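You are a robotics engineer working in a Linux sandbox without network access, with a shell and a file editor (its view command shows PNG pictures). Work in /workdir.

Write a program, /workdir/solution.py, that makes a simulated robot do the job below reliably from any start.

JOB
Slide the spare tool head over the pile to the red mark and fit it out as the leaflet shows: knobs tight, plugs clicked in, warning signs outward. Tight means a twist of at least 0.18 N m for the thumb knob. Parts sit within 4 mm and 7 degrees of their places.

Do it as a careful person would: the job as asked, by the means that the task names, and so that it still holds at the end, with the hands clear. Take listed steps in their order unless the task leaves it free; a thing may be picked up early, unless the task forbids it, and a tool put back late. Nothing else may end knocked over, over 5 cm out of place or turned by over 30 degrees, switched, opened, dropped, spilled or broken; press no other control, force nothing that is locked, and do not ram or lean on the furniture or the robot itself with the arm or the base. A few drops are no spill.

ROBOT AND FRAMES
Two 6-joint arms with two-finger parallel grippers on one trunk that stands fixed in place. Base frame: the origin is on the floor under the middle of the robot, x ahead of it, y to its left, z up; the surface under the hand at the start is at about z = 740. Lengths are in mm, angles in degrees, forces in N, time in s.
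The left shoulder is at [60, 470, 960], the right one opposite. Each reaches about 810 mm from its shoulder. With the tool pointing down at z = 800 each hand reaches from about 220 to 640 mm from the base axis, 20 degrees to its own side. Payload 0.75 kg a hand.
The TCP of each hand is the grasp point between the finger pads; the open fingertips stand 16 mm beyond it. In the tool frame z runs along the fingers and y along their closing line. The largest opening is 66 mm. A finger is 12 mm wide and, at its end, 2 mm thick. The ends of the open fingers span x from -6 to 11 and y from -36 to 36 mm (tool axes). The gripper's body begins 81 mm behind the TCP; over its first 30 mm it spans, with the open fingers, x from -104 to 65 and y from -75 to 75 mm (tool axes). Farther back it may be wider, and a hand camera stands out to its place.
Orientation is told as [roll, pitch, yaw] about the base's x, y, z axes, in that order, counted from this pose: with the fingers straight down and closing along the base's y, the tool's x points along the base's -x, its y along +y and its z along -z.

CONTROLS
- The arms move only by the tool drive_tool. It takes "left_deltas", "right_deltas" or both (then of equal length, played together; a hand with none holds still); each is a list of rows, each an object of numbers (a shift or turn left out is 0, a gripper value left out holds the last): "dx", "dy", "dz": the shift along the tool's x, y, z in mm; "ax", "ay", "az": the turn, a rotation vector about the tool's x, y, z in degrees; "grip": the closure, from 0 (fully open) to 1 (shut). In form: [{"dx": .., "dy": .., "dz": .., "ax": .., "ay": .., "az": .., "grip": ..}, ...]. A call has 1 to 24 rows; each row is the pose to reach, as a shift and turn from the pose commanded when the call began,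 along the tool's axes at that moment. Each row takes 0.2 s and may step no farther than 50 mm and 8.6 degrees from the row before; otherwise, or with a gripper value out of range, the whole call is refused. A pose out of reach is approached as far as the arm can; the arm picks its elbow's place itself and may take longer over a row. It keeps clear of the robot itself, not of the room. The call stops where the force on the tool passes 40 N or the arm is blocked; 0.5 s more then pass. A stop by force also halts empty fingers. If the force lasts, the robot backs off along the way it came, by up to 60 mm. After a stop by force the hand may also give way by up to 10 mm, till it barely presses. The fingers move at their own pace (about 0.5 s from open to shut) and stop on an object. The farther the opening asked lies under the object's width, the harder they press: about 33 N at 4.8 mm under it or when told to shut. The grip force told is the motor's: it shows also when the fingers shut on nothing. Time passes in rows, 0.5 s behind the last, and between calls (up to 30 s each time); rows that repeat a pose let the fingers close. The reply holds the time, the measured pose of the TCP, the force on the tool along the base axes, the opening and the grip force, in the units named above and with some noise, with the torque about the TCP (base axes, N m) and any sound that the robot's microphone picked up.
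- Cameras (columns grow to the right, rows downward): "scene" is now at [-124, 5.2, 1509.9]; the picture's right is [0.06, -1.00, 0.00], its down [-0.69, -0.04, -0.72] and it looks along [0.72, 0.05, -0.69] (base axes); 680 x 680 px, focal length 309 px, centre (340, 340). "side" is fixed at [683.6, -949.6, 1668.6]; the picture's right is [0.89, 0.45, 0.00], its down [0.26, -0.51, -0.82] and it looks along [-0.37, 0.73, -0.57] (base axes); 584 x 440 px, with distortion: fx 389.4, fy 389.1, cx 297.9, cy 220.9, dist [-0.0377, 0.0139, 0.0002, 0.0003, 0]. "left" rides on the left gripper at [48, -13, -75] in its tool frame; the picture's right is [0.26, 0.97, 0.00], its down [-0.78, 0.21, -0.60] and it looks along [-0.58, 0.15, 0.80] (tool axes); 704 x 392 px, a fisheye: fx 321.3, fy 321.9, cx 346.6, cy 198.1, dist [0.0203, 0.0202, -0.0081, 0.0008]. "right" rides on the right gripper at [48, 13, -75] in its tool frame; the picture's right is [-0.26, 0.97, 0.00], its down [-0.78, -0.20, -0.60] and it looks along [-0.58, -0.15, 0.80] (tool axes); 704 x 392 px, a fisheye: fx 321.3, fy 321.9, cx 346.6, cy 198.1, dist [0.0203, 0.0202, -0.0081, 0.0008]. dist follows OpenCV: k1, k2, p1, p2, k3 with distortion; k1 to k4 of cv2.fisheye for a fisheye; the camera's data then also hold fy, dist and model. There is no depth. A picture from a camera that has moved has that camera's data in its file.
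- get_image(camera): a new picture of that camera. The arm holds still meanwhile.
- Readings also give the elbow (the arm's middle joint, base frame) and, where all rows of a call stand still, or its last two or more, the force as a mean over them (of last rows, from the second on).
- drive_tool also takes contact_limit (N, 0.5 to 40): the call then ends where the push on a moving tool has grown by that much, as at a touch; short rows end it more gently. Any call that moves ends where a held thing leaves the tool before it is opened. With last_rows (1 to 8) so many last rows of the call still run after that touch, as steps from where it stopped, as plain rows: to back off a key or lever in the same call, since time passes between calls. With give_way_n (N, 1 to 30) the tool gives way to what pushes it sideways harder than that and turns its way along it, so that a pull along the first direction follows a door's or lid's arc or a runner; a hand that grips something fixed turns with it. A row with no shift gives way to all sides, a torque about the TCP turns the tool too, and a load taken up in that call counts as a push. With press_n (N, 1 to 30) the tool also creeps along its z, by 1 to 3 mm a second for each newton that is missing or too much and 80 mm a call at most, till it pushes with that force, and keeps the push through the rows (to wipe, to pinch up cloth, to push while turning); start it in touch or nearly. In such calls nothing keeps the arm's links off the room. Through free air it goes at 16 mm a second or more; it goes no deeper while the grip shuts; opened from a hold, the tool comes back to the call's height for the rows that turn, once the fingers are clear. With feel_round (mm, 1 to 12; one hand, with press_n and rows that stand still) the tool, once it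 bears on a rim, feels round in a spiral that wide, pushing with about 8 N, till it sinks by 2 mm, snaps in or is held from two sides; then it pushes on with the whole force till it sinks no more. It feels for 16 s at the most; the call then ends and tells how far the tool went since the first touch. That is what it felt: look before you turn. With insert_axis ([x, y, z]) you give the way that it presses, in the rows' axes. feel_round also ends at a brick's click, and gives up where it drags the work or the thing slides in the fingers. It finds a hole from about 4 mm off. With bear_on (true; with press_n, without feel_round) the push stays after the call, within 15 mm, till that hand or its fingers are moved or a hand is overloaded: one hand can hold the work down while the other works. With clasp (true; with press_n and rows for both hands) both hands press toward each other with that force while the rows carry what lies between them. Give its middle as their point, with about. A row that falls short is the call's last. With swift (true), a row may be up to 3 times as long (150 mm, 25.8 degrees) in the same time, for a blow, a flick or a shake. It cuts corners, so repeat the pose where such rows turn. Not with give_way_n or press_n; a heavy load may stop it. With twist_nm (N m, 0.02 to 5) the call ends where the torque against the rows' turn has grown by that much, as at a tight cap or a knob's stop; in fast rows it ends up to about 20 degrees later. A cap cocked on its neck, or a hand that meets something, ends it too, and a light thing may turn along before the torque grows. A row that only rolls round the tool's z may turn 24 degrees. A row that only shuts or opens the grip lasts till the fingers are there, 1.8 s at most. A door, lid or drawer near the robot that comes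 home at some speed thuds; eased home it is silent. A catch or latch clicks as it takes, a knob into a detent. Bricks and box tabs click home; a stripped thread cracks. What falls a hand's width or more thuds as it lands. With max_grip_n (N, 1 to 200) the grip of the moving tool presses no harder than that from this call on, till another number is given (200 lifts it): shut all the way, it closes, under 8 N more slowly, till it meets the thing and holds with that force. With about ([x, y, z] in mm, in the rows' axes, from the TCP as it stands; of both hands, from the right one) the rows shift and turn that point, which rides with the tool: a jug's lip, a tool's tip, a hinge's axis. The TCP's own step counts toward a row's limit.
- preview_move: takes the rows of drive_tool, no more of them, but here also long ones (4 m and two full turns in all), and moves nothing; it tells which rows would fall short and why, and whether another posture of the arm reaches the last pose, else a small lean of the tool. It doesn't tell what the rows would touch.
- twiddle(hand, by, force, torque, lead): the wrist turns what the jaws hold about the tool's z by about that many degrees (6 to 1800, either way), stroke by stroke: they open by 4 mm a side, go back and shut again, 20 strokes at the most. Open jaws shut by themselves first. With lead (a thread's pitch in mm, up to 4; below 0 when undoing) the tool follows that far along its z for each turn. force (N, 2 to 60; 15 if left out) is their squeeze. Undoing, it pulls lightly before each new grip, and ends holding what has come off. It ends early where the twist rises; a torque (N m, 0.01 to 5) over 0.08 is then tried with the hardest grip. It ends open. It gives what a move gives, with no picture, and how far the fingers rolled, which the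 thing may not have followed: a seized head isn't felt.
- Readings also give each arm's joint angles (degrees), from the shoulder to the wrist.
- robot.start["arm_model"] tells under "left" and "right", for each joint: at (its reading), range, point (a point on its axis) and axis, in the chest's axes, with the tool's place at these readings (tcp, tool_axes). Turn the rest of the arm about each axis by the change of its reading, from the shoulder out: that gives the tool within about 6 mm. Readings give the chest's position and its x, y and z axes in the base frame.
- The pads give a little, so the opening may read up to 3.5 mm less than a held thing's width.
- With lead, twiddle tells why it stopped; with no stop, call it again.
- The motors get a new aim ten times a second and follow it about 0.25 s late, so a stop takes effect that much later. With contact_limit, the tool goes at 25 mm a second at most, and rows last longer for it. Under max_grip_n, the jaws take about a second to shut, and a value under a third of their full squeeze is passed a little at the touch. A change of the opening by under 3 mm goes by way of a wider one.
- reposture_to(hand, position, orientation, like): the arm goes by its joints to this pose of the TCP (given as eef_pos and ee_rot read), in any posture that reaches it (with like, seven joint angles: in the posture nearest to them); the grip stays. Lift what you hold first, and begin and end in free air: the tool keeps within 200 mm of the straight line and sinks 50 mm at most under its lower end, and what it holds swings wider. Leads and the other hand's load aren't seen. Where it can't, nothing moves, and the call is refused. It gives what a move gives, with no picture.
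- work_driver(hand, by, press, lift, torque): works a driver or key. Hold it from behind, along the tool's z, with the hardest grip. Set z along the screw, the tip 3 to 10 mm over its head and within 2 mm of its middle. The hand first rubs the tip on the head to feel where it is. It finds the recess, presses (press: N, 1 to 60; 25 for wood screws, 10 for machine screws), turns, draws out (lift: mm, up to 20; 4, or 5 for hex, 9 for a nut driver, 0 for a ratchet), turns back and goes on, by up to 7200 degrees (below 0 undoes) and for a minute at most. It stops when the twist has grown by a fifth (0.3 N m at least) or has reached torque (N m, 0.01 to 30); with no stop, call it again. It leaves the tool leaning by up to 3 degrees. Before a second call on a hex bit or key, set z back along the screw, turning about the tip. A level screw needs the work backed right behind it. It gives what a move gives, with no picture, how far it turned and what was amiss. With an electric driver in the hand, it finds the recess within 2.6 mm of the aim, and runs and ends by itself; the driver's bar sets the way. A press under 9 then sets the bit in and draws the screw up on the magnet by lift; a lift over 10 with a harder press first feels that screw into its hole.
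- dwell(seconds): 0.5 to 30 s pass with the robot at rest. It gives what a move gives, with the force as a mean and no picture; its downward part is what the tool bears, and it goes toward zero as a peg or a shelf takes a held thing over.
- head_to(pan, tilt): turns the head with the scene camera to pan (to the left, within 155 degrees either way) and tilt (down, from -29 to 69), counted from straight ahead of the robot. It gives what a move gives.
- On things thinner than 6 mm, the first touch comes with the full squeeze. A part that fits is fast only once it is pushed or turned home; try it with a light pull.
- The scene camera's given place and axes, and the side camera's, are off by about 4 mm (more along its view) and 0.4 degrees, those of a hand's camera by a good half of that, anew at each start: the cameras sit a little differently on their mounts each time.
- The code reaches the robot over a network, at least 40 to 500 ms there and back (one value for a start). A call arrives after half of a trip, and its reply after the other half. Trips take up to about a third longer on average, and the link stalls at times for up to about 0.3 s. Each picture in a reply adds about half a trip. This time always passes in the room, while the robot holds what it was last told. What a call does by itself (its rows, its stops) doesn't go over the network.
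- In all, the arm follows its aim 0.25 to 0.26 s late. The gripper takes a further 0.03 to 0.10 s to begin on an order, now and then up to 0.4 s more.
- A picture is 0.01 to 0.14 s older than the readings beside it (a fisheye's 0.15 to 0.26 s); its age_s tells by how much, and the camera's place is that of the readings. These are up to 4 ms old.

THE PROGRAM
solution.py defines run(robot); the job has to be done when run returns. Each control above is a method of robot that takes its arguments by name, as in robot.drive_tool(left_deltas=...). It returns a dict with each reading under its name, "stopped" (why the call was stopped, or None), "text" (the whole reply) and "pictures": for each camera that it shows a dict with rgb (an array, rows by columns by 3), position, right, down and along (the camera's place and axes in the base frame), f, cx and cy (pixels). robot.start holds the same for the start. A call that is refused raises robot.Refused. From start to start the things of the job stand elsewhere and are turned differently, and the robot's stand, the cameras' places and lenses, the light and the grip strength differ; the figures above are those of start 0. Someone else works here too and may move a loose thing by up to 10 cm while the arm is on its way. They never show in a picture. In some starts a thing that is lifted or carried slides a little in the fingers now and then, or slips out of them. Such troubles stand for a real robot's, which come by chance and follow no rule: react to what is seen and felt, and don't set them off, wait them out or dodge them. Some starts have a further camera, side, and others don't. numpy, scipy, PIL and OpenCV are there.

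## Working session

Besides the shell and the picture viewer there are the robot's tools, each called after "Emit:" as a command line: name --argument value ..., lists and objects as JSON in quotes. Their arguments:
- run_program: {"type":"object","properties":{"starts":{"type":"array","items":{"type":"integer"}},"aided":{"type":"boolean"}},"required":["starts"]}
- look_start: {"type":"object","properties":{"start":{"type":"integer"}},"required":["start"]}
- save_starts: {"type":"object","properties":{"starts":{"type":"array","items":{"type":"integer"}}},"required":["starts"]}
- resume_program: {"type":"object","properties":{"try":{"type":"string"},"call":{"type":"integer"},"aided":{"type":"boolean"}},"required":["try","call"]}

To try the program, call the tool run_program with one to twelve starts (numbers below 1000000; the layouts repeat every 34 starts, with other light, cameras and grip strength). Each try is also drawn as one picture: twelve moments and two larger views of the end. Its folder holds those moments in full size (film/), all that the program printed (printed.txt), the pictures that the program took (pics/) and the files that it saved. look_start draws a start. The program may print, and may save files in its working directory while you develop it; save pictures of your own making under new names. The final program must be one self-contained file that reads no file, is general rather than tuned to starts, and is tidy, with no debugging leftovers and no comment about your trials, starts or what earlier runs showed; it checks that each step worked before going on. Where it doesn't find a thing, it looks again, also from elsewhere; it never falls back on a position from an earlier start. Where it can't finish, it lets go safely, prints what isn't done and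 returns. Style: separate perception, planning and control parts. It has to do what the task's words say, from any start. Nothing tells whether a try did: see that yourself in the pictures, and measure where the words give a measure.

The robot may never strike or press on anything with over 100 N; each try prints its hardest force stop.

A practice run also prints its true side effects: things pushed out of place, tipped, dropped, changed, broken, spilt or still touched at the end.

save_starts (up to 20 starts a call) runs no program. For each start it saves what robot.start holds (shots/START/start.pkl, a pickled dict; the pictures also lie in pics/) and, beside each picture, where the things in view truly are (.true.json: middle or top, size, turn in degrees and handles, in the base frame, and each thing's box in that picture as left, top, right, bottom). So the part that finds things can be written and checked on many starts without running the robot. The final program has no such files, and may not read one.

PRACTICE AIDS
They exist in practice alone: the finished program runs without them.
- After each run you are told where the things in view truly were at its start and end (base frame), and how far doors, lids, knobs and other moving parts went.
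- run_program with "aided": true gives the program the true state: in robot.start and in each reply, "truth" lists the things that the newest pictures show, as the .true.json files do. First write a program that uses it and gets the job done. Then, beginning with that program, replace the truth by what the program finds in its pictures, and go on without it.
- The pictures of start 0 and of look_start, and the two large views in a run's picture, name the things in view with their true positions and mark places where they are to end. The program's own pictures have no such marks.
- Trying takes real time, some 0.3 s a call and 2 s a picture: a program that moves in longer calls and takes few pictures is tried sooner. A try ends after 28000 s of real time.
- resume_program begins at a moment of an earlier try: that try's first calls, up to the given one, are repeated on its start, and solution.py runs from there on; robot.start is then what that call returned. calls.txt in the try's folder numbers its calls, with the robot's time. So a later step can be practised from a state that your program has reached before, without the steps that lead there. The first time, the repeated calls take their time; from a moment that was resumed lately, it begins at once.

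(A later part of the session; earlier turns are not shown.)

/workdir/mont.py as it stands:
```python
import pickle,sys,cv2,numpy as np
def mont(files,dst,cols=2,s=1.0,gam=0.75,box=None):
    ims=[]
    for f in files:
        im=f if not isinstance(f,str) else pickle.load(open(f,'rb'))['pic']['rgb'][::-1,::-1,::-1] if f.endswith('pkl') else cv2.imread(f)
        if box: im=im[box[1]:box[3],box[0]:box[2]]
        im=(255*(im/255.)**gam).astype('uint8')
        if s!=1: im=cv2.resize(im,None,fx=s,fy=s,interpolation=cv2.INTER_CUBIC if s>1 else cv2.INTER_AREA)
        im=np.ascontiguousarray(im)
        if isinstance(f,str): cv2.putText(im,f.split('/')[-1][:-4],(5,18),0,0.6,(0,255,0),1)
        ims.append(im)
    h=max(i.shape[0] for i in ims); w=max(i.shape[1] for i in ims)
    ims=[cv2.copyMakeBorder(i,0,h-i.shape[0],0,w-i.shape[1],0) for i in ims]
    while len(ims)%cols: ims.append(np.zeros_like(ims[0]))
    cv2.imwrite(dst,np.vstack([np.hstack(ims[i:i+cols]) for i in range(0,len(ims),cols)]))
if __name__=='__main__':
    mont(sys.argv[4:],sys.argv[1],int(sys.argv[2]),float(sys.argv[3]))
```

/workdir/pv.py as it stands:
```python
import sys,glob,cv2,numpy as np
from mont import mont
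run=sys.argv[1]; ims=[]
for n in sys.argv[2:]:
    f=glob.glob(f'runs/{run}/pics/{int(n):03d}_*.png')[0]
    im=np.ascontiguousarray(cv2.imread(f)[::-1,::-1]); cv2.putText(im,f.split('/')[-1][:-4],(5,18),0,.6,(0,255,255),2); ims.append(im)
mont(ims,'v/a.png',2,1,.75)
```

```bash
cd /workdir; ls runs/057_start685/pics | grep png | tr '\n' ' '; cat src/46_search.py; sed -n 1,300p src/70_hand.py
```

```text
000_left.png 000_right.png 000_scene.png 000_side.png 005_left.png 008_left.png 010_left.png 013_left.png 015_left.png 018_left.png 020_left.png 023_left.png 025_left.png 028_left.png 030_left.png 033_left.png 035_left.png 038_left.png 042_right.png 044_right.png 047_right.png 049_right.png 052_right.png 054_right.png 057_right.png 059_right.png 062_right.png 066_right.png 068_right.png 071_right.png 073_right.png 079_left.png 083_left.png 085_left.png 089_left.png 100_left.png 105_right.png 107_right.png 114_right.png 117_right.png 121_right.png 126_right.png 132_right.png 135_right.png 137_right.png 149_right.png 153_right.png 155_right.png 159_right.png 164_right.png 167_right.png 170_right.png 174_right.png 179_right.png 184_right.png 189_left.png 197_left.png 202_right.png 204_right.png 210_right.png 213_right.png 217_right.png 222_right.png 226_right.png 229_right.png 233_right.png 245_right.png 257_right.png 269_right.png 281_right.png 293_right.png 303_right.png 320_right.png 334_left.png 338_left.png 340_left.png 342_left.png 344_left.png 346_left.png 349_left.png 353_right.png 355_right.png 357_right.png 361_left.png 364_left.png 366_left.png 369_left.png 371_left.png 373_left.png 378_left.png 380_left.png 384_left.png 387_left.png 401_right.png 405_right.png 407_right.png 409_right.png 411_right.png 415_right.png 417_right.png 421_left.png 423_left.png 425_left.png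 429_left.png 433_left.png 435_left.png 437_left.png 440_left.png 443_left.png 445_left.png 447_left.png 450_left.png 452_left.png 457_left.png 459_left.png 461_left.png 467_right.png 470_right.png 472_right.png 474_right.png 479_left.png 482_left.png 484_left.png 486_left.png 490_left.png 493_left.png 495_left.png 497_left.png 500_left.png 503_left.png 505_left.png 507_left.png 512_right.png 516_right.png 518_right.png 520_right.png 525_left.png 528_left.png 530_left.png 532_left.png 537_right.png 541_right.png 543_right.png 545_right.png 550_left.png 553_left.png 555_left.png 557_left.png 560_left.png 563_left.png 565_left.png 567_left.png 571_left.png 574_left.png 576_left.png 578_left.png 581_left.png 584_left.png 586_left.png 588_left.png 593_right.png 596_right.png 598_right.png 600_right.png 604_right.png 607_right.png 609_right.png 611_right.png 614_right.png 617_right.png 619_right.png 621_right.png 624_right.png 627_right.png 629_right.png 632_right.png 637_left.png 640_left.png 642_left.png 644_left.png 647_left.png 649_left.png 654_left.png 656_left.png 658_left.png 662_left.png 666_left.png 

# =============================================================================
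# Perception: finding the fixture, the leaflet and the parts
# =============================================================================

def red_spots(view):
    """The middles of the largest red patches, as pixels."""
    red, green, blue = np.moveaxis(view.tone, -1, 0)
    mask = (red - np.maximum(green, blue) > 0.5) & (green - blue < 0.25)
    _, _, sizes, middles = cv2.connectedComponentsWithStats(mask.astype(np.uint8))
    areas = sizes[1:, cv2.CC_STAT_AREA]
    return [middles[1 + i] for i in np.argsort(-areas)[:3] if areas[i] > 80]


def find_fixture(view, calibration, joints, yaw):
    """Start a calibration by the head's red handle, with the fixture turned by about yaw."""
    for pixel in red_spots(view):
        calibration.start_from(np.eye(4))
        view.pose = calibration.camera(joints)
        handle = view.on_level(pixel, TABLE_TOP + HANDLE[2])
        calibration.start_from(pose(HANDLE) @ inverse(pose(handle, rot_z(yaw))))
        view.pose = calibration.camera(joints)
        fit = fit_camera(view, Bench(calibration.base).fixture(), [], calibration.doubt(joints))
        if fit and fit.count > 200:
            calibration.learn(joints, view.pose, fit.covariance)
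            return True
    return False


def best(options):
    """Of some (score, pose), the one with the highest score."""
    return max(options, key=lambda option: option[0])


def shift_grid(reach, step):
    steps = np.arange(-reach, reach + 0.1, step)
    return np.stack(np.meshgrid(steps, steps), -1).reshape(-1, 2)


def closeness(points, point, spread):
    """1 for points right over or under a point, falling to 0 farther away."""
    return np.exp(-0.5 * (np.linalg.norm((points - point)[..., :2], axis=-1) / spread) ** 2)


class Survey:
    """Several views of the table, searched together for parts that are not known yet."""

    SPACING, LIKELY, SURE = 4.0, 0.27, 0.45
    TO_TINT = np.float32([[1 / 3, 1 / 3, 1 / 3], [1, -1, 0], [0.5, 0.5, -1]])

    def __init__(self, bench, lost=(), views=()):
        """lost: the parts to be found anew, as last believed. The search is closest about the first."""
        self.bench, self.views = bench, []
        self.ground, self.lost = bench.ground(self.SPACING), lost
        self.odds = 1 + 5 * closeness(self.ground, lost[0].middle, 120) if lost else 1.0
        for view in views:
            self.add(view)

    def add(self, view):
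        view.depth = depth_image(view, self.bench.things(*self.lost) + view.fingers())
        table = self.ground[::5, ::5].reshape(-1, 3)
        pixels, weights = self._see(view, table[(table[:, 2] == 0) & (table[:, 0] < 150)])
        if (weights > 0).sum() > 10:
            view.table_tone = np.median(sample(view.tone, pixels[weights > 0]), 0)
            view.thrift()
            self.views.append(view)

    @staticmethod
    def _see(view, points):
        """The points' pixels, and how well the view shows each: from 0 to 1."""
        pixels, distance = view.project(points), np.linalg.norm(points - view.eye, axis=-1)
        free = view.shows(pixels, 6) & (sample(view.depth, pixels)[..., 0] > distance - 3)
        return pixels, free * ((560 - distance) / 250).clip(0, 1)

    def spots(self, kind, height, broad=False):
        """Points at a height over the ground at which the views agree on a patch of the kind's colour."""
        points, total, weight = self.ground + height * UP, 0.0, 0.3
        surround, blur = ((181, 181), 4.5) if broad else ((61, 61), 1.0)
        for view in self.views:
            pixels, weights = self._see(view, points)
            tint = (view.tone - view.table_tone) @ self.TO_TINT.T
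            likeness = np.exp(-0.5 * (((tint - kind.tint[0]) / kind.tint[1]) ** 2).sum(2)).astype(np.float32)
            patch = cv2.GaussianBlur(likeness, (0, 0), 2.5) - 0.8 * cv2.blur(likeness, surround)
            total, weight = total + weights * sample(patch, pixels)[..., 0], weight + weights
        score = cv2.GaussianBlur(total / weight, (0, 0), blur) * self.odds
        peaks = (score == cv2.dilate(score, np.ones((9, 9)))) & (score > 0.05)
        return points[peaks][np.argsort(-score[peaks])]

    def _agreement(self, thing, shifts, blur, most):
        """For each shift of a body, the weight of its edges that the best views bear out; and that of all they show."""
        outline = apply(thing[1], thing[0].corners[::max(1, len(thing[0].corners) // 12)])
        total, weight = np.zeros(len(shifts)), 0.0
        for view in sorted(self.views, key=lambda view: -self._see(view, outline)[1].sum())[:most]:
            points, tangents = visible_edges(view, [thing])
            weights = self._see(view, points)[1] if len(points) else np.zeros(0)
            if weights.any():
                points, tangents, weights = (array[weights > 0] for array in (points, tangents, weights))
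                pixels, normals = edge_normals(view, points, tangents)
                flow = np.stack([view.project(points + axis) - pixels for axis in np.eye(3)[:2]])
                total += edge_agreement(view, pixels + np.tensordot(shifts, flow, 1), normals, blur) @ weights
                weight += weights.sum()
        return total, weight

    def match(self, thing, reach, step, blur, most=5):
        """Shift a body over the table to where its edges agree best with the views: (score, pose)."""
        shifts = shift_grid(reach, step)
        total, weight = self._agreement(thing, shifts, blur, most)
        return total.max() / (weight + 60), shifted(thing[1], (*shifts[total.argmax()], 0))

    def lacks(self, thing):
        """Whether the views show a thing's place well, and do not show it there."""
        total, weight = self._agreement(thing, shift_grid(3, 1), 1.2, 5)
        return weight > 70 and total.max() < 0.22 * weight

    def standing(self, kind, spot):
        """The best pose of a part that stands with its bulk near a spot: (score, pose)."""
        def turned(where, yaw):
            where = nudged(where, vec(0, 0, 0, 0, 0, yaw), apply(where, kind.bulk))
            return kind.body, shifted(where, self.bench.depth(kind, where) * UP)

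        where = pose(spot - kind.bulk)
        if kind.round:
            return self.match((kind.body, self.match((kind.body, where), 10, 2, 1.5)[1]), 2, 0.5, 0.8)
        _, where = best(self.match(turned(where, yaw), 14, 2, 2.0, 3) for yaw in range(0, 360, 15))
        _, where = best(self.match(turned(where, yaw), 3, 1, 1.2) for yaw in (-10, -5, 0, 5, 10))
        return best(self.match(turned(where, yaw), 1.5, 0.5, 0.8) for yaw in (-2, 0, 2))

    def lying(self, kind, rest, spot):
        """The best pose of a part that has fallen, maybe across an edge, with its bulk near a spot: (score, pose)."""
        def resting(where, yaw):
            flat = pose(rotation=rot_z(heading(where[:3, :3] @ rest[0, :3]) + yaw)) @ rest
            flat = shifted(flat, apply(where, kind.bulk) - apply(flat, kind.bulk))
            return kind.body, self.bench.settled(kind, flat, 45)

        def above_ground(where):
            return self.bench.settled(kind, where, 0)[2, 3] < where[2, 3] + 2

        where = shifted(rest, spot - apply(rest, kind.bulk))
        rough = [self.match(resting(where, yaw), 20, 2, 2.0, 3) for yaw in range(0, 360, 15)]
        score, where = best(self.match(resting(where, yaw), 6, 1, 1.2) for yaw in (-10, -5, 0, 5, 10)
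                            for _, where in sorted(rough, key=lambda option: -option[0])[:4])
        for size in (2, 2, 1) if score > self.LIKELY / 2 else ():
            for twist in np.diag([0, 0, 1, 2, 2, 2])[2:]:
                others = [nudged(where, k * twist, apply(where, kind.bulk)) for k in (-size, size)]
                score, where = best(self.match((kind.body, other), 1.5 * size, 0.5 * size, 0.4 + 0.4 * size)
                                    for other in [where, *filter(above_ground, others)])
        return score, self.bench.settled(kind, where, 0)

    def signs(self, where):
        """How much the views speak for, or against, the guard's signs being where this pose has them."""
        evidence = 0.0
        for view in self.views:
            facing = unit(where[:3, 3] - view.eye) @ where[:3, 0]
            patches = [self._see(view, apply(where, points)) for points in (SIGNS, MARGIN)]
            if facing > 0 and all(weights.any() for _, weights in patches):
                sign, bare = (np.average(sample(view.tone, pixels).mean(1), weights=weights)
                              for pixels, weights in patches)
                evidence += facing * patches[0][1].mean() * (sign - bare - 0.3)
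        return evidence

    def signs_shown(self, where):
        """The guard's pose, turned over if the views show its signs to be so."""
        return max(where @ GUARD_FLIPS, key=self.signs)

    def leaflet(self):
        """The leaflet's pose, behind the fixture, or None."""
        _, where = best(self.match((LEAFLET, pose((x, y, 0), rot_z(yaw))), 20, 4, 2.5, 4)
                        for x in (140, 180, 220) for y in (-140, -100, -60, -20) for yaw in range(-16, 17, 4))
        for reach, step, blur, yaws in ((8, 2, 2.0, (-3, -1.5, 0, 1.5, 3)), (2, 1, 1.0, (-1, -0.5, 0, 0.5, 1))):
            score, where = best(self.match((LEAFLET, where @ pose(rotation=rot_z(yaw))), reach, step, blur, 8)
                                for yaw in yaws)
        return where if score > 0.15 else None

    def find(self, kind, count, known, lying=False, least=LIKELY, in_shade=False):
        """The poses of up to count parts of a kind that do not coincide with known things.

        in_shade: the lane behind the frame, where colours tell little, is searched by edges alone.
        """
        def vacant(points, things):
            return all(body.distance(apply(inverse(where), points)).min() > 3 for body, where in things)

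        def chosen(bar):
            things = []
            for score, where in sorted(options, key=lambda option: -option[0]):
                if score > bar and vacant(apply(where, [kind.bulk, kind.middle]), things + others):
                    things.append((kind.body, where))
            return [where for _, where in things[:count]]

        others = [thing for thing in known if thing[0] is not RACKS]
        options = [self.match((kind.body, slot), 3, 0.5, 0.8) for slot in kind.slots if not lying]
        for rest in kind.rests[::-1] if kind.topples and self.lost else kind.rests[1:] if lying else kind.rests[:1]:
            height, fallen = apply(rest, kind.bulk)[2], rest[2, 2] < 0.9
            spots = (spot for spot in self.spots(kind, height, fallen and kind.topples) if vacant([spot], known))
            spots = list(itertools.islice(spots, 12 if fallen else 30 if kind.round else 6))
            if in_shade and kind.round and not fallen:
                spots += [vec(x, y - TRAVEL / 2, height) for x in range(LANE_XS[0] + 20, LANE_XS[1], 20)
                          for y in range(-LANE_END, LANE_END, 20)]
            deceptive = fallen and kind is SEPARATOR        # its two ends look alike
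            for spot in spots:
                if len(chosen(self.SURE + 0.2 * deceptive)) < count:
                    options.append(self.lying(kind, rest, spot) if fallen else self.standing(kind, spot))
            if deceptive and options:
                options.append(self.lying(kind, rest, apply(best(options)[1], 2 * kind.middle - kind.bulk)))
        return [self.signs_shown(where) if kind is GUARD else where for where in chosen(least)]


# =============================================================================
# Control: a hand that looks, takes, carries and fits parts
# =============================================================================

SEEN = 0.35                 # the least share of a part's edges that a picture has to bear out
BITING, TIGHT = 0.2, 0.29   # N m that the wrist reads, its own friction included, as a knob seats and once it is tight
SEARCH = vec(*[radius * rot_z(angle)[:, 0] for radius, count in ((0.0, 2), (1.0, 6), (2.0, 9))
               for angle in np.arange(count) * 360 / count])     # where a hole is tried, from where it is seen


class Lost(Trouble):
    """A part is not where it was believed."""

    def __init__(self, part, how):
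        super().__init__(f"the {part.kind.name} {how}")
        self.part = part


class Hand(Arm):
    """An arm with its camera and planner, and the part that it holds.

    A place is given as a function that tells its pose, since seats ride with the head.
    """

    def __init__(self, robot, side, bench):
        super().__init__(robot, side)
        self.bench, self.planner = bench, Planner(side, self.calibration, bench)
        self.part, self.hold = None, None       # the held part and its pose in the tool's frame
        self.grasp, self.held_width = 0, 0.0
        self.witness = None                     # the other hand, while its camera watches the held part

    # -- looking and moving about ------------------------------------------------

    def look(self, screens=()):
        """Take a picture, and learn from the fixture in it where the hand and the head truly are."""
        self._follow()
        view, bench = self.picture(), self.bench
        start, doubt = view.pose, self.calibration.doubt(self.joints)
        view.fit = fit_camera(view, bench.fixture(), [*bench.part_things(), *screens], doubt)
        shift = head_shift(view, bench.head, [*bench.things()[1:], *screens])
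        if shift:
            bench.move_head(shift)
            view.pose = start
            view.fit = fit_camera(view, bench.fixture(), [*bench.part_things(), *screens], doubt)
        if view.fit:
            self.calibration.learn(self.joints, view.pose, view.fit.covariance)
            self.drift = view.pose @ inverse(self.calibration.camera(self.joints))
        return view

    def _follow(self):
        if self.part:
            self.part.pose = self.tool @ self.hold

    def drive(self, aims, **options):
        done = super().drive(aims, **options)
        self._follow()
        if self.part and self.width < self.held_width - min(3.0, 0.6 * self.held_width):
            part, self.part = self.part, None
            raise Lost(part, f"slipped out of the {self.side} hand")
        return done

    @property
    def shape(self):
        return hand_at(self.side, self.tool, self.width)

    def go(self, goal, obstacles=()):
        """Travel to a pose by a clear way."""
        if self.adrift:
            self.anchor(self.tool)
        load = apply(self.hold, self.part.kind.skin) if self.part else None
        route = self.planner.route(self.tool, goal, self.width, [*self.bench.things(self.part), *obstacles], load)
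        if norm(goal[:3, 3] - self.tool[:3, 3]) > 60:
            self.drift = np.eye(4)
        if not self.travel(route, pace=25 if self.part else 45):
            raise Trouble(f"the {self.side} hand was stopped on its way")

    def look_from(self, tool, obstacles=()):
        """Look, with the fingers open, from a pose or from as near to it as the hand gets."""
        self.set_opening(OPENING)
        with contextlib.suppress(Trouble):
            self.go(tool, obstacles)
        return self.look(obstacles)

    @property
    def rest(self):
        return self.bench.base @ pose((330, self.outward * 500, 1060), leaning(self.outward * 5, 10))

    def park(self, obstacles=()):
        if norm(self.tool[:3, 3] - self.rest[:3, 3]) > 40:
            self.go(self.rest, obstacles)

    def back_off(self, stance, fence=False):
        """Let go without strain, and draw the open hand away.

        fence: the fingers first open just a little, so that a part cannot topple as it comes to rest.
        """
        self.press(0 * UP, 2)
        self.part = None
        if fence:
            self.set_opening(min(self.width + 5.5, stance.opening))
        self.set_opening(stance.opening)
        self.line(shifted(self.tool, stance.way_out))

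    # -- the head ------------------------------------------------------------------

    def slide(self, stance):
        """Take the head's red handle and move it along its rails to the mark."""
        self.set_opening(stance.opening)
        self.go(stance.outside)
        self.look()
        handle = apply(stance.tool, PINCH)
        handle[1] = apply(self.bench.head, HANDLE)[1]
        self.line(shifted(stance.tool, handle - apply(stance.tool, PINCH)))
        self.settle(handle, PINCH, vec(1, 1, 3))
        self.set_opening(0, 20)
        start = apply(self.tool, PINCH)
        self.settle(start + (0, self.bench.head_miss, 0), PINCH, vec(3, 0.4, 3))
        self.bench.move_head((apply(self.tool, PINCH) - start)[1])
        self.back_off(stance)
        self.look()

    # -- taking ----------------------------------------------------------------------

    @contextlib.contextmanager
    def _around(self, part, stance):
        """Bring the open fingers around a part. They leave it again if there is trouble."""
        self.set_opening(stance.opening)
        self.go(stance.outside)
        grasp = inverse(part.pose) @ stance.tool
        self._sight(part, 3.0)
        self.line(part.pose @ grasp)
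        try:
            self._sight(part, 1.5)
            self.settle(apply(part.pose @ grasp, PINCH), PINCH, vec(0.7, 0.7, 1.2))
            yield
        except Trouble:
            self.back_off(stance)
            raise

    def take(self, part, transfer):
        """Pinch the part and lift it."""
        with self._around(part, transfer.take):
            flat = part.kind.topples and self._lowest(transfer.take.tool) < 4.0
            if flat:        # it is pinched with the fingertips bearing lightly on the table
                self.glide(-(self._lowest(self.tool) + 2.0) * UP, pace=2.5)
                self.touch_down(9)
            low, depth, lift = self.tool, self.bench.depth(part.kind, part.pose), way_up(part)
            before = self._grip(part, transfer, 0 if flat else 3 + max(0.0, depth))
            if not self._rise(low[2, 3] + max(LIFT, depth + 18), lift - LIFT * UP):
                self.line(low)
                raise Lost(part, "is stuck")
        turned = norm(twist_between(before, self.hold)[3:]) > 5
        self.watch_hold(*[before, blend(before, self.hold, 0.5)] * turned)

    def take_over(self, giver, transfer):
        """Pinch the part that the other hand holds out. That one then lets go, and goes to its rest."""
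        part, stance = giver.part, transfer.take
        grasp = part.kind.grasps[transfer.grasp]
        bite = FINGERTIP - apply(inverse(grasp), part.kind.sites[transfer.grasp])[2]
        grasp = grasp @ pose(max(0.0, 4.5 - bite) * UP)
        self.set_opening(stance.opening)
        self.go(stance.outside, giver.shape)
        try:
            for back, doubt in ((35, 5.0), (12, 2.0), (0, 1.5)):
                self.line(part.pose @ grasp @ pose(-back * UP))
                where, fit = fit_offered(self.picture(), part, giver.tool, giver.shape, doubt)
                if fit.support < SEEN:
                    raise Trouble(f"the {self.side} hand does not make out the {part.kind.name} held out to it")
                part.pose = where
            across = self.tool[:3, 1]       # the shutting fingers may push it into the other hand, but not out of it
            self.settle(apply(part.pose @ grasp, PINCH) - across * (across @ giver.tool[:3, 2]), PINCH, vec(1, 1, 1))
            self._grip(part, transfer)
        except Trouble:
            self.back_off(stance)
            self.park(giver.shape)
            raise
        giver.part = None
        if self.adrift:
            giver.command, giver.adrift = giver.read_tool, True
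        giver.back_off(transfer.offer.put)
        giver.park(self.shape)
        self.watch_hold()

    def _lowest(self, tool):
        return apply(tool, finger_skins(self.width))[:, 2].min()

    def _grip(self, part, transfer, rise=0.0):
        """Shut the fingers on a part, and return its pose in the tool's frame as it was before.

        A part that is askew to them is first raised by rise, to turn to the pads.
        """
        before = inverse(self.tool) @ part.pose
        width, widest = part.kind.widths[transfer.grasp], transfer.take.width + 4
        self.set_opening(0, 5)
        if rise and width + 0.6 < self.width < widest:
            self.glide(rise * UP)
            for squeeze in (8, 12, 18):
                self.set_opening(0, squeeze)
        self.set_opening(0, 200)
        if not max(1.0, width - 4) < self.width < widest:
            raise Lost(part, "was missed by the fingers")
        self.part, self.hold = part, centred(before, part.kind, transfer.grasp)
        self.grasp, self.held_width = transfer.grasp, min(self.width, width - 1)
        return before

    def _rise(self, height, aside):
        """Lift the hand, making up for the sag under its load. False if it is held down."""
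        self.glide((height - self.tool[2, 3]) * UP + aside)
        if self.tool[2, 3] < height - 8:
            self.glide(min(15.0, height - self.tool[2, 3]) * UP)
        return self.tool[2, 3] > height - 14

    def _sight(self, part, doubt):
        """See where the part is now, unless something hides it from here."""
        where, fit = fit_standing(self.look(), part, self.bench.things(part), doubt)
        if fit.count >= 15:
            if fit.support < SEEN:
                raise Lost(part, "is not where it was")
            part.pose = where

    def watch_hold(self, *guesses):
        """See how the part lies between the fingers. A witness sees best how it has slid and swung."""
        view, kind, things, free = self.look(), self.part.kind, self.bench.things(self.part), 1.0
        if self.witness:
            hold, fit = fit_held(self.witness.look(self.shape), view.tool, kind.body, self.hold,
                                 things + self.shape, ALONG_PADS)
            if fit.support > SEEN:
                self.hold, free = hold, 1 - ALONG_PADS
        hold, fit = max((fit_held(view, view.tool, kind.held_body, guess, things, free)
                         for guess in (self.hold, *guesses)), key=lambda pair: pair[1].support)
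        if fit.support > SEEN:
            self.hold = hold
        self._follow()

    # -- putting ---------------------------------------------------------------------

    def bring(self, place, tool, height):
        """Carry the part till it hangs straight, at a height over its place. False if it will not."""
        kind = self.part.kind
        for _ in range(5):
            goal = shifted(holding(kind, place(), self.hold, tool), height * UP)
            miss = twist_between(self.tool, goal)
            if (angle_between(goal[:3, 2], tool[:3, 2]) > 25 or self.planner.strain(goal, 1.1) == np.inf
                    or min(self.planner.room(goal, self.width, self.bench.things(self.part))) < 1):
                return False
            if norm(miss[:3]) > 30:
                self.go(goal)
            elif norm(miss[3:] * (1, 1, 2 if kind is GUARD else 1)) > 1.2:
                self.line(goal)
            else:
                return True
            self.watch_hold()
        return norm(miss[3:]) < 2.5

    def tip_miss(self, place):
        """Where the held part's tip is, from where it is to end."""
        tip = self.part.kind.tip
        return apply(self.tool @ self.hold, tip) - apply(place(), tip)

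    def height_over(self, place):
        """How far the held part has still to sink, at the end that is higher."""
        toes = self.part.kind.toes
        return (apply(self.tool @ self.hold, toes) - apply(place(), toes))[:, 2].max()

    def shift_tip(self, place, offset, pace=5):
        self.glide(offset - self.tip_miss(place), apply(self.hold, self.part.kind.tip), pace)

    def settle_tip(self, place, offset, slack=0.35):
        tip = self.part.kind.tip
        self.settle(apply(place(), tip) + offset, apply(self.hold, tip), vec(slack, slack, 1.2))

    def stand(self, spot, stance):
        """Stand or lay the part on the table, as straight as its hold allows."""
        part = self.part
        if not self.bring(lambda: spot, stance.tool, 12):
            self.go(shifted(stance.tool, 20 * UP))
            self.watch_hold()
        for height in (4.5, 1.7):
            lowest = min(apply(part.pose, part.kind.skin)[:, 2].min(), self._lowest(self.tool) + 1.0)
            self.settle(apply(self.tool, PINCH) + (height - lowest) * UP, PINCH, vec(3, 3, 0.8))
        self.back_off(stance, fence=True)
        if spot[2, 2] > 0.9:
            part.pose = pose(part.pose[:3, 3] * (1, 1, 0), aligning(part.pose[:3, 2], UP) @ part.pose[:3, :3])
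        else:
            part.pose = self.bench.settled(part.kind, part.pose, 0)

    def hold_out(self, place):
        """Bring the part to a pose in the air, for the other hand."""
        self.go(place @ inverse(self.hold))
        self.watch_hold()

    def raise_clear(self):
        """Raise the held part clear of the head."""
        self.line(shifted(self.tool, np.clip(PLATE_TOP + 25 - self.part.pose[2, 3], 15, 90) * UP))
        self.watch_hold()

    def _enter(self, place, stance):
        """Set the part's tip into its hole, or onto its stud. Returns the offset that did it.
```

View /workdir/runs/057_start686/film.png

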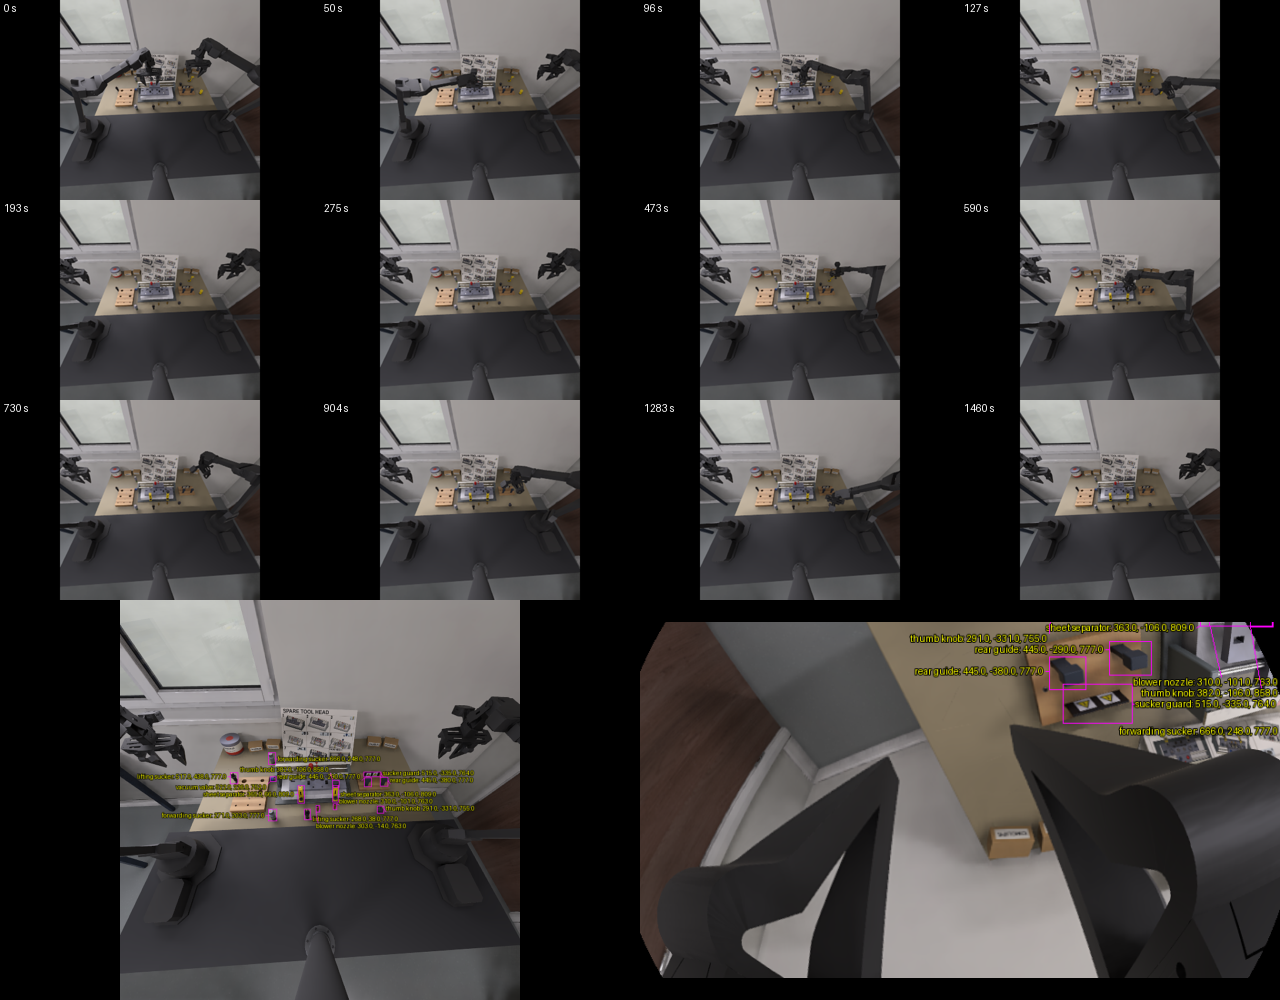

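```bash
cd /workdir; python pv.py 057_start685 334 338 340 342 344 346 349 353 355 357 361 364; cp v/a.png v/b.png;  ls runs/057_start686/pics | grep png | tr '\n' ' ' | cut -c600-
```

```text
ight.png 117_right.png 121_left.png 123_left.png 125_left.png 128_left.png 130_left.png 132_left.png 135_left.png 145_left.png 149_right.png 151_right.png 157_right.png 161_right.png 163_right.png 167_right.png 169_right.png 173_right.png 177_right.png 179_right.png 185_right.png 188_right.png 190_right.png 195_right.png 199_right.png 203_right.png 205_right.png 212_right.png 214_right.png 218_right.png 221_right.png 225_right.png 228_right.png 232_right.png 240_right.png 249_right.png 261_right.png 272_right.png 282_right.png 291_right.png 313_right.png 325_right.png 327_right.png 330_right.png 334_left.png 336_left.png 338_left.png 342_left.png 344_left.png 347_left.png 350_right.png 354_right.png 356_right.png 361_right.png 363_right.png 368_right.png 370_right.png 372_right.png 384_right.png 388_right.png 390_right.png 392_right.png 394_right.png 396_right.png 398_right.png 402_left.png 404_left.png 406_left.png 408_left.png 410_left.png 413_left.png 418_right.png 420_right.png 427_right.png 429_right.png 436_right.png 438_right.png 446_right.png 448_right.png 461_right.png 463_right.png 470_right.png 472_right.png 479_right.png 481_right.png 487_right.png 489_right.png 497_right.png 499_right.png 505_right.png 507_right.png 514_right.png 516_right.png 523_right.png 525_right.png 532_right.png 534_right.png 541_right.png 543_right.png 550_right.png 552_right.png 558_right.png 560_right.png 577_left.png 
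```

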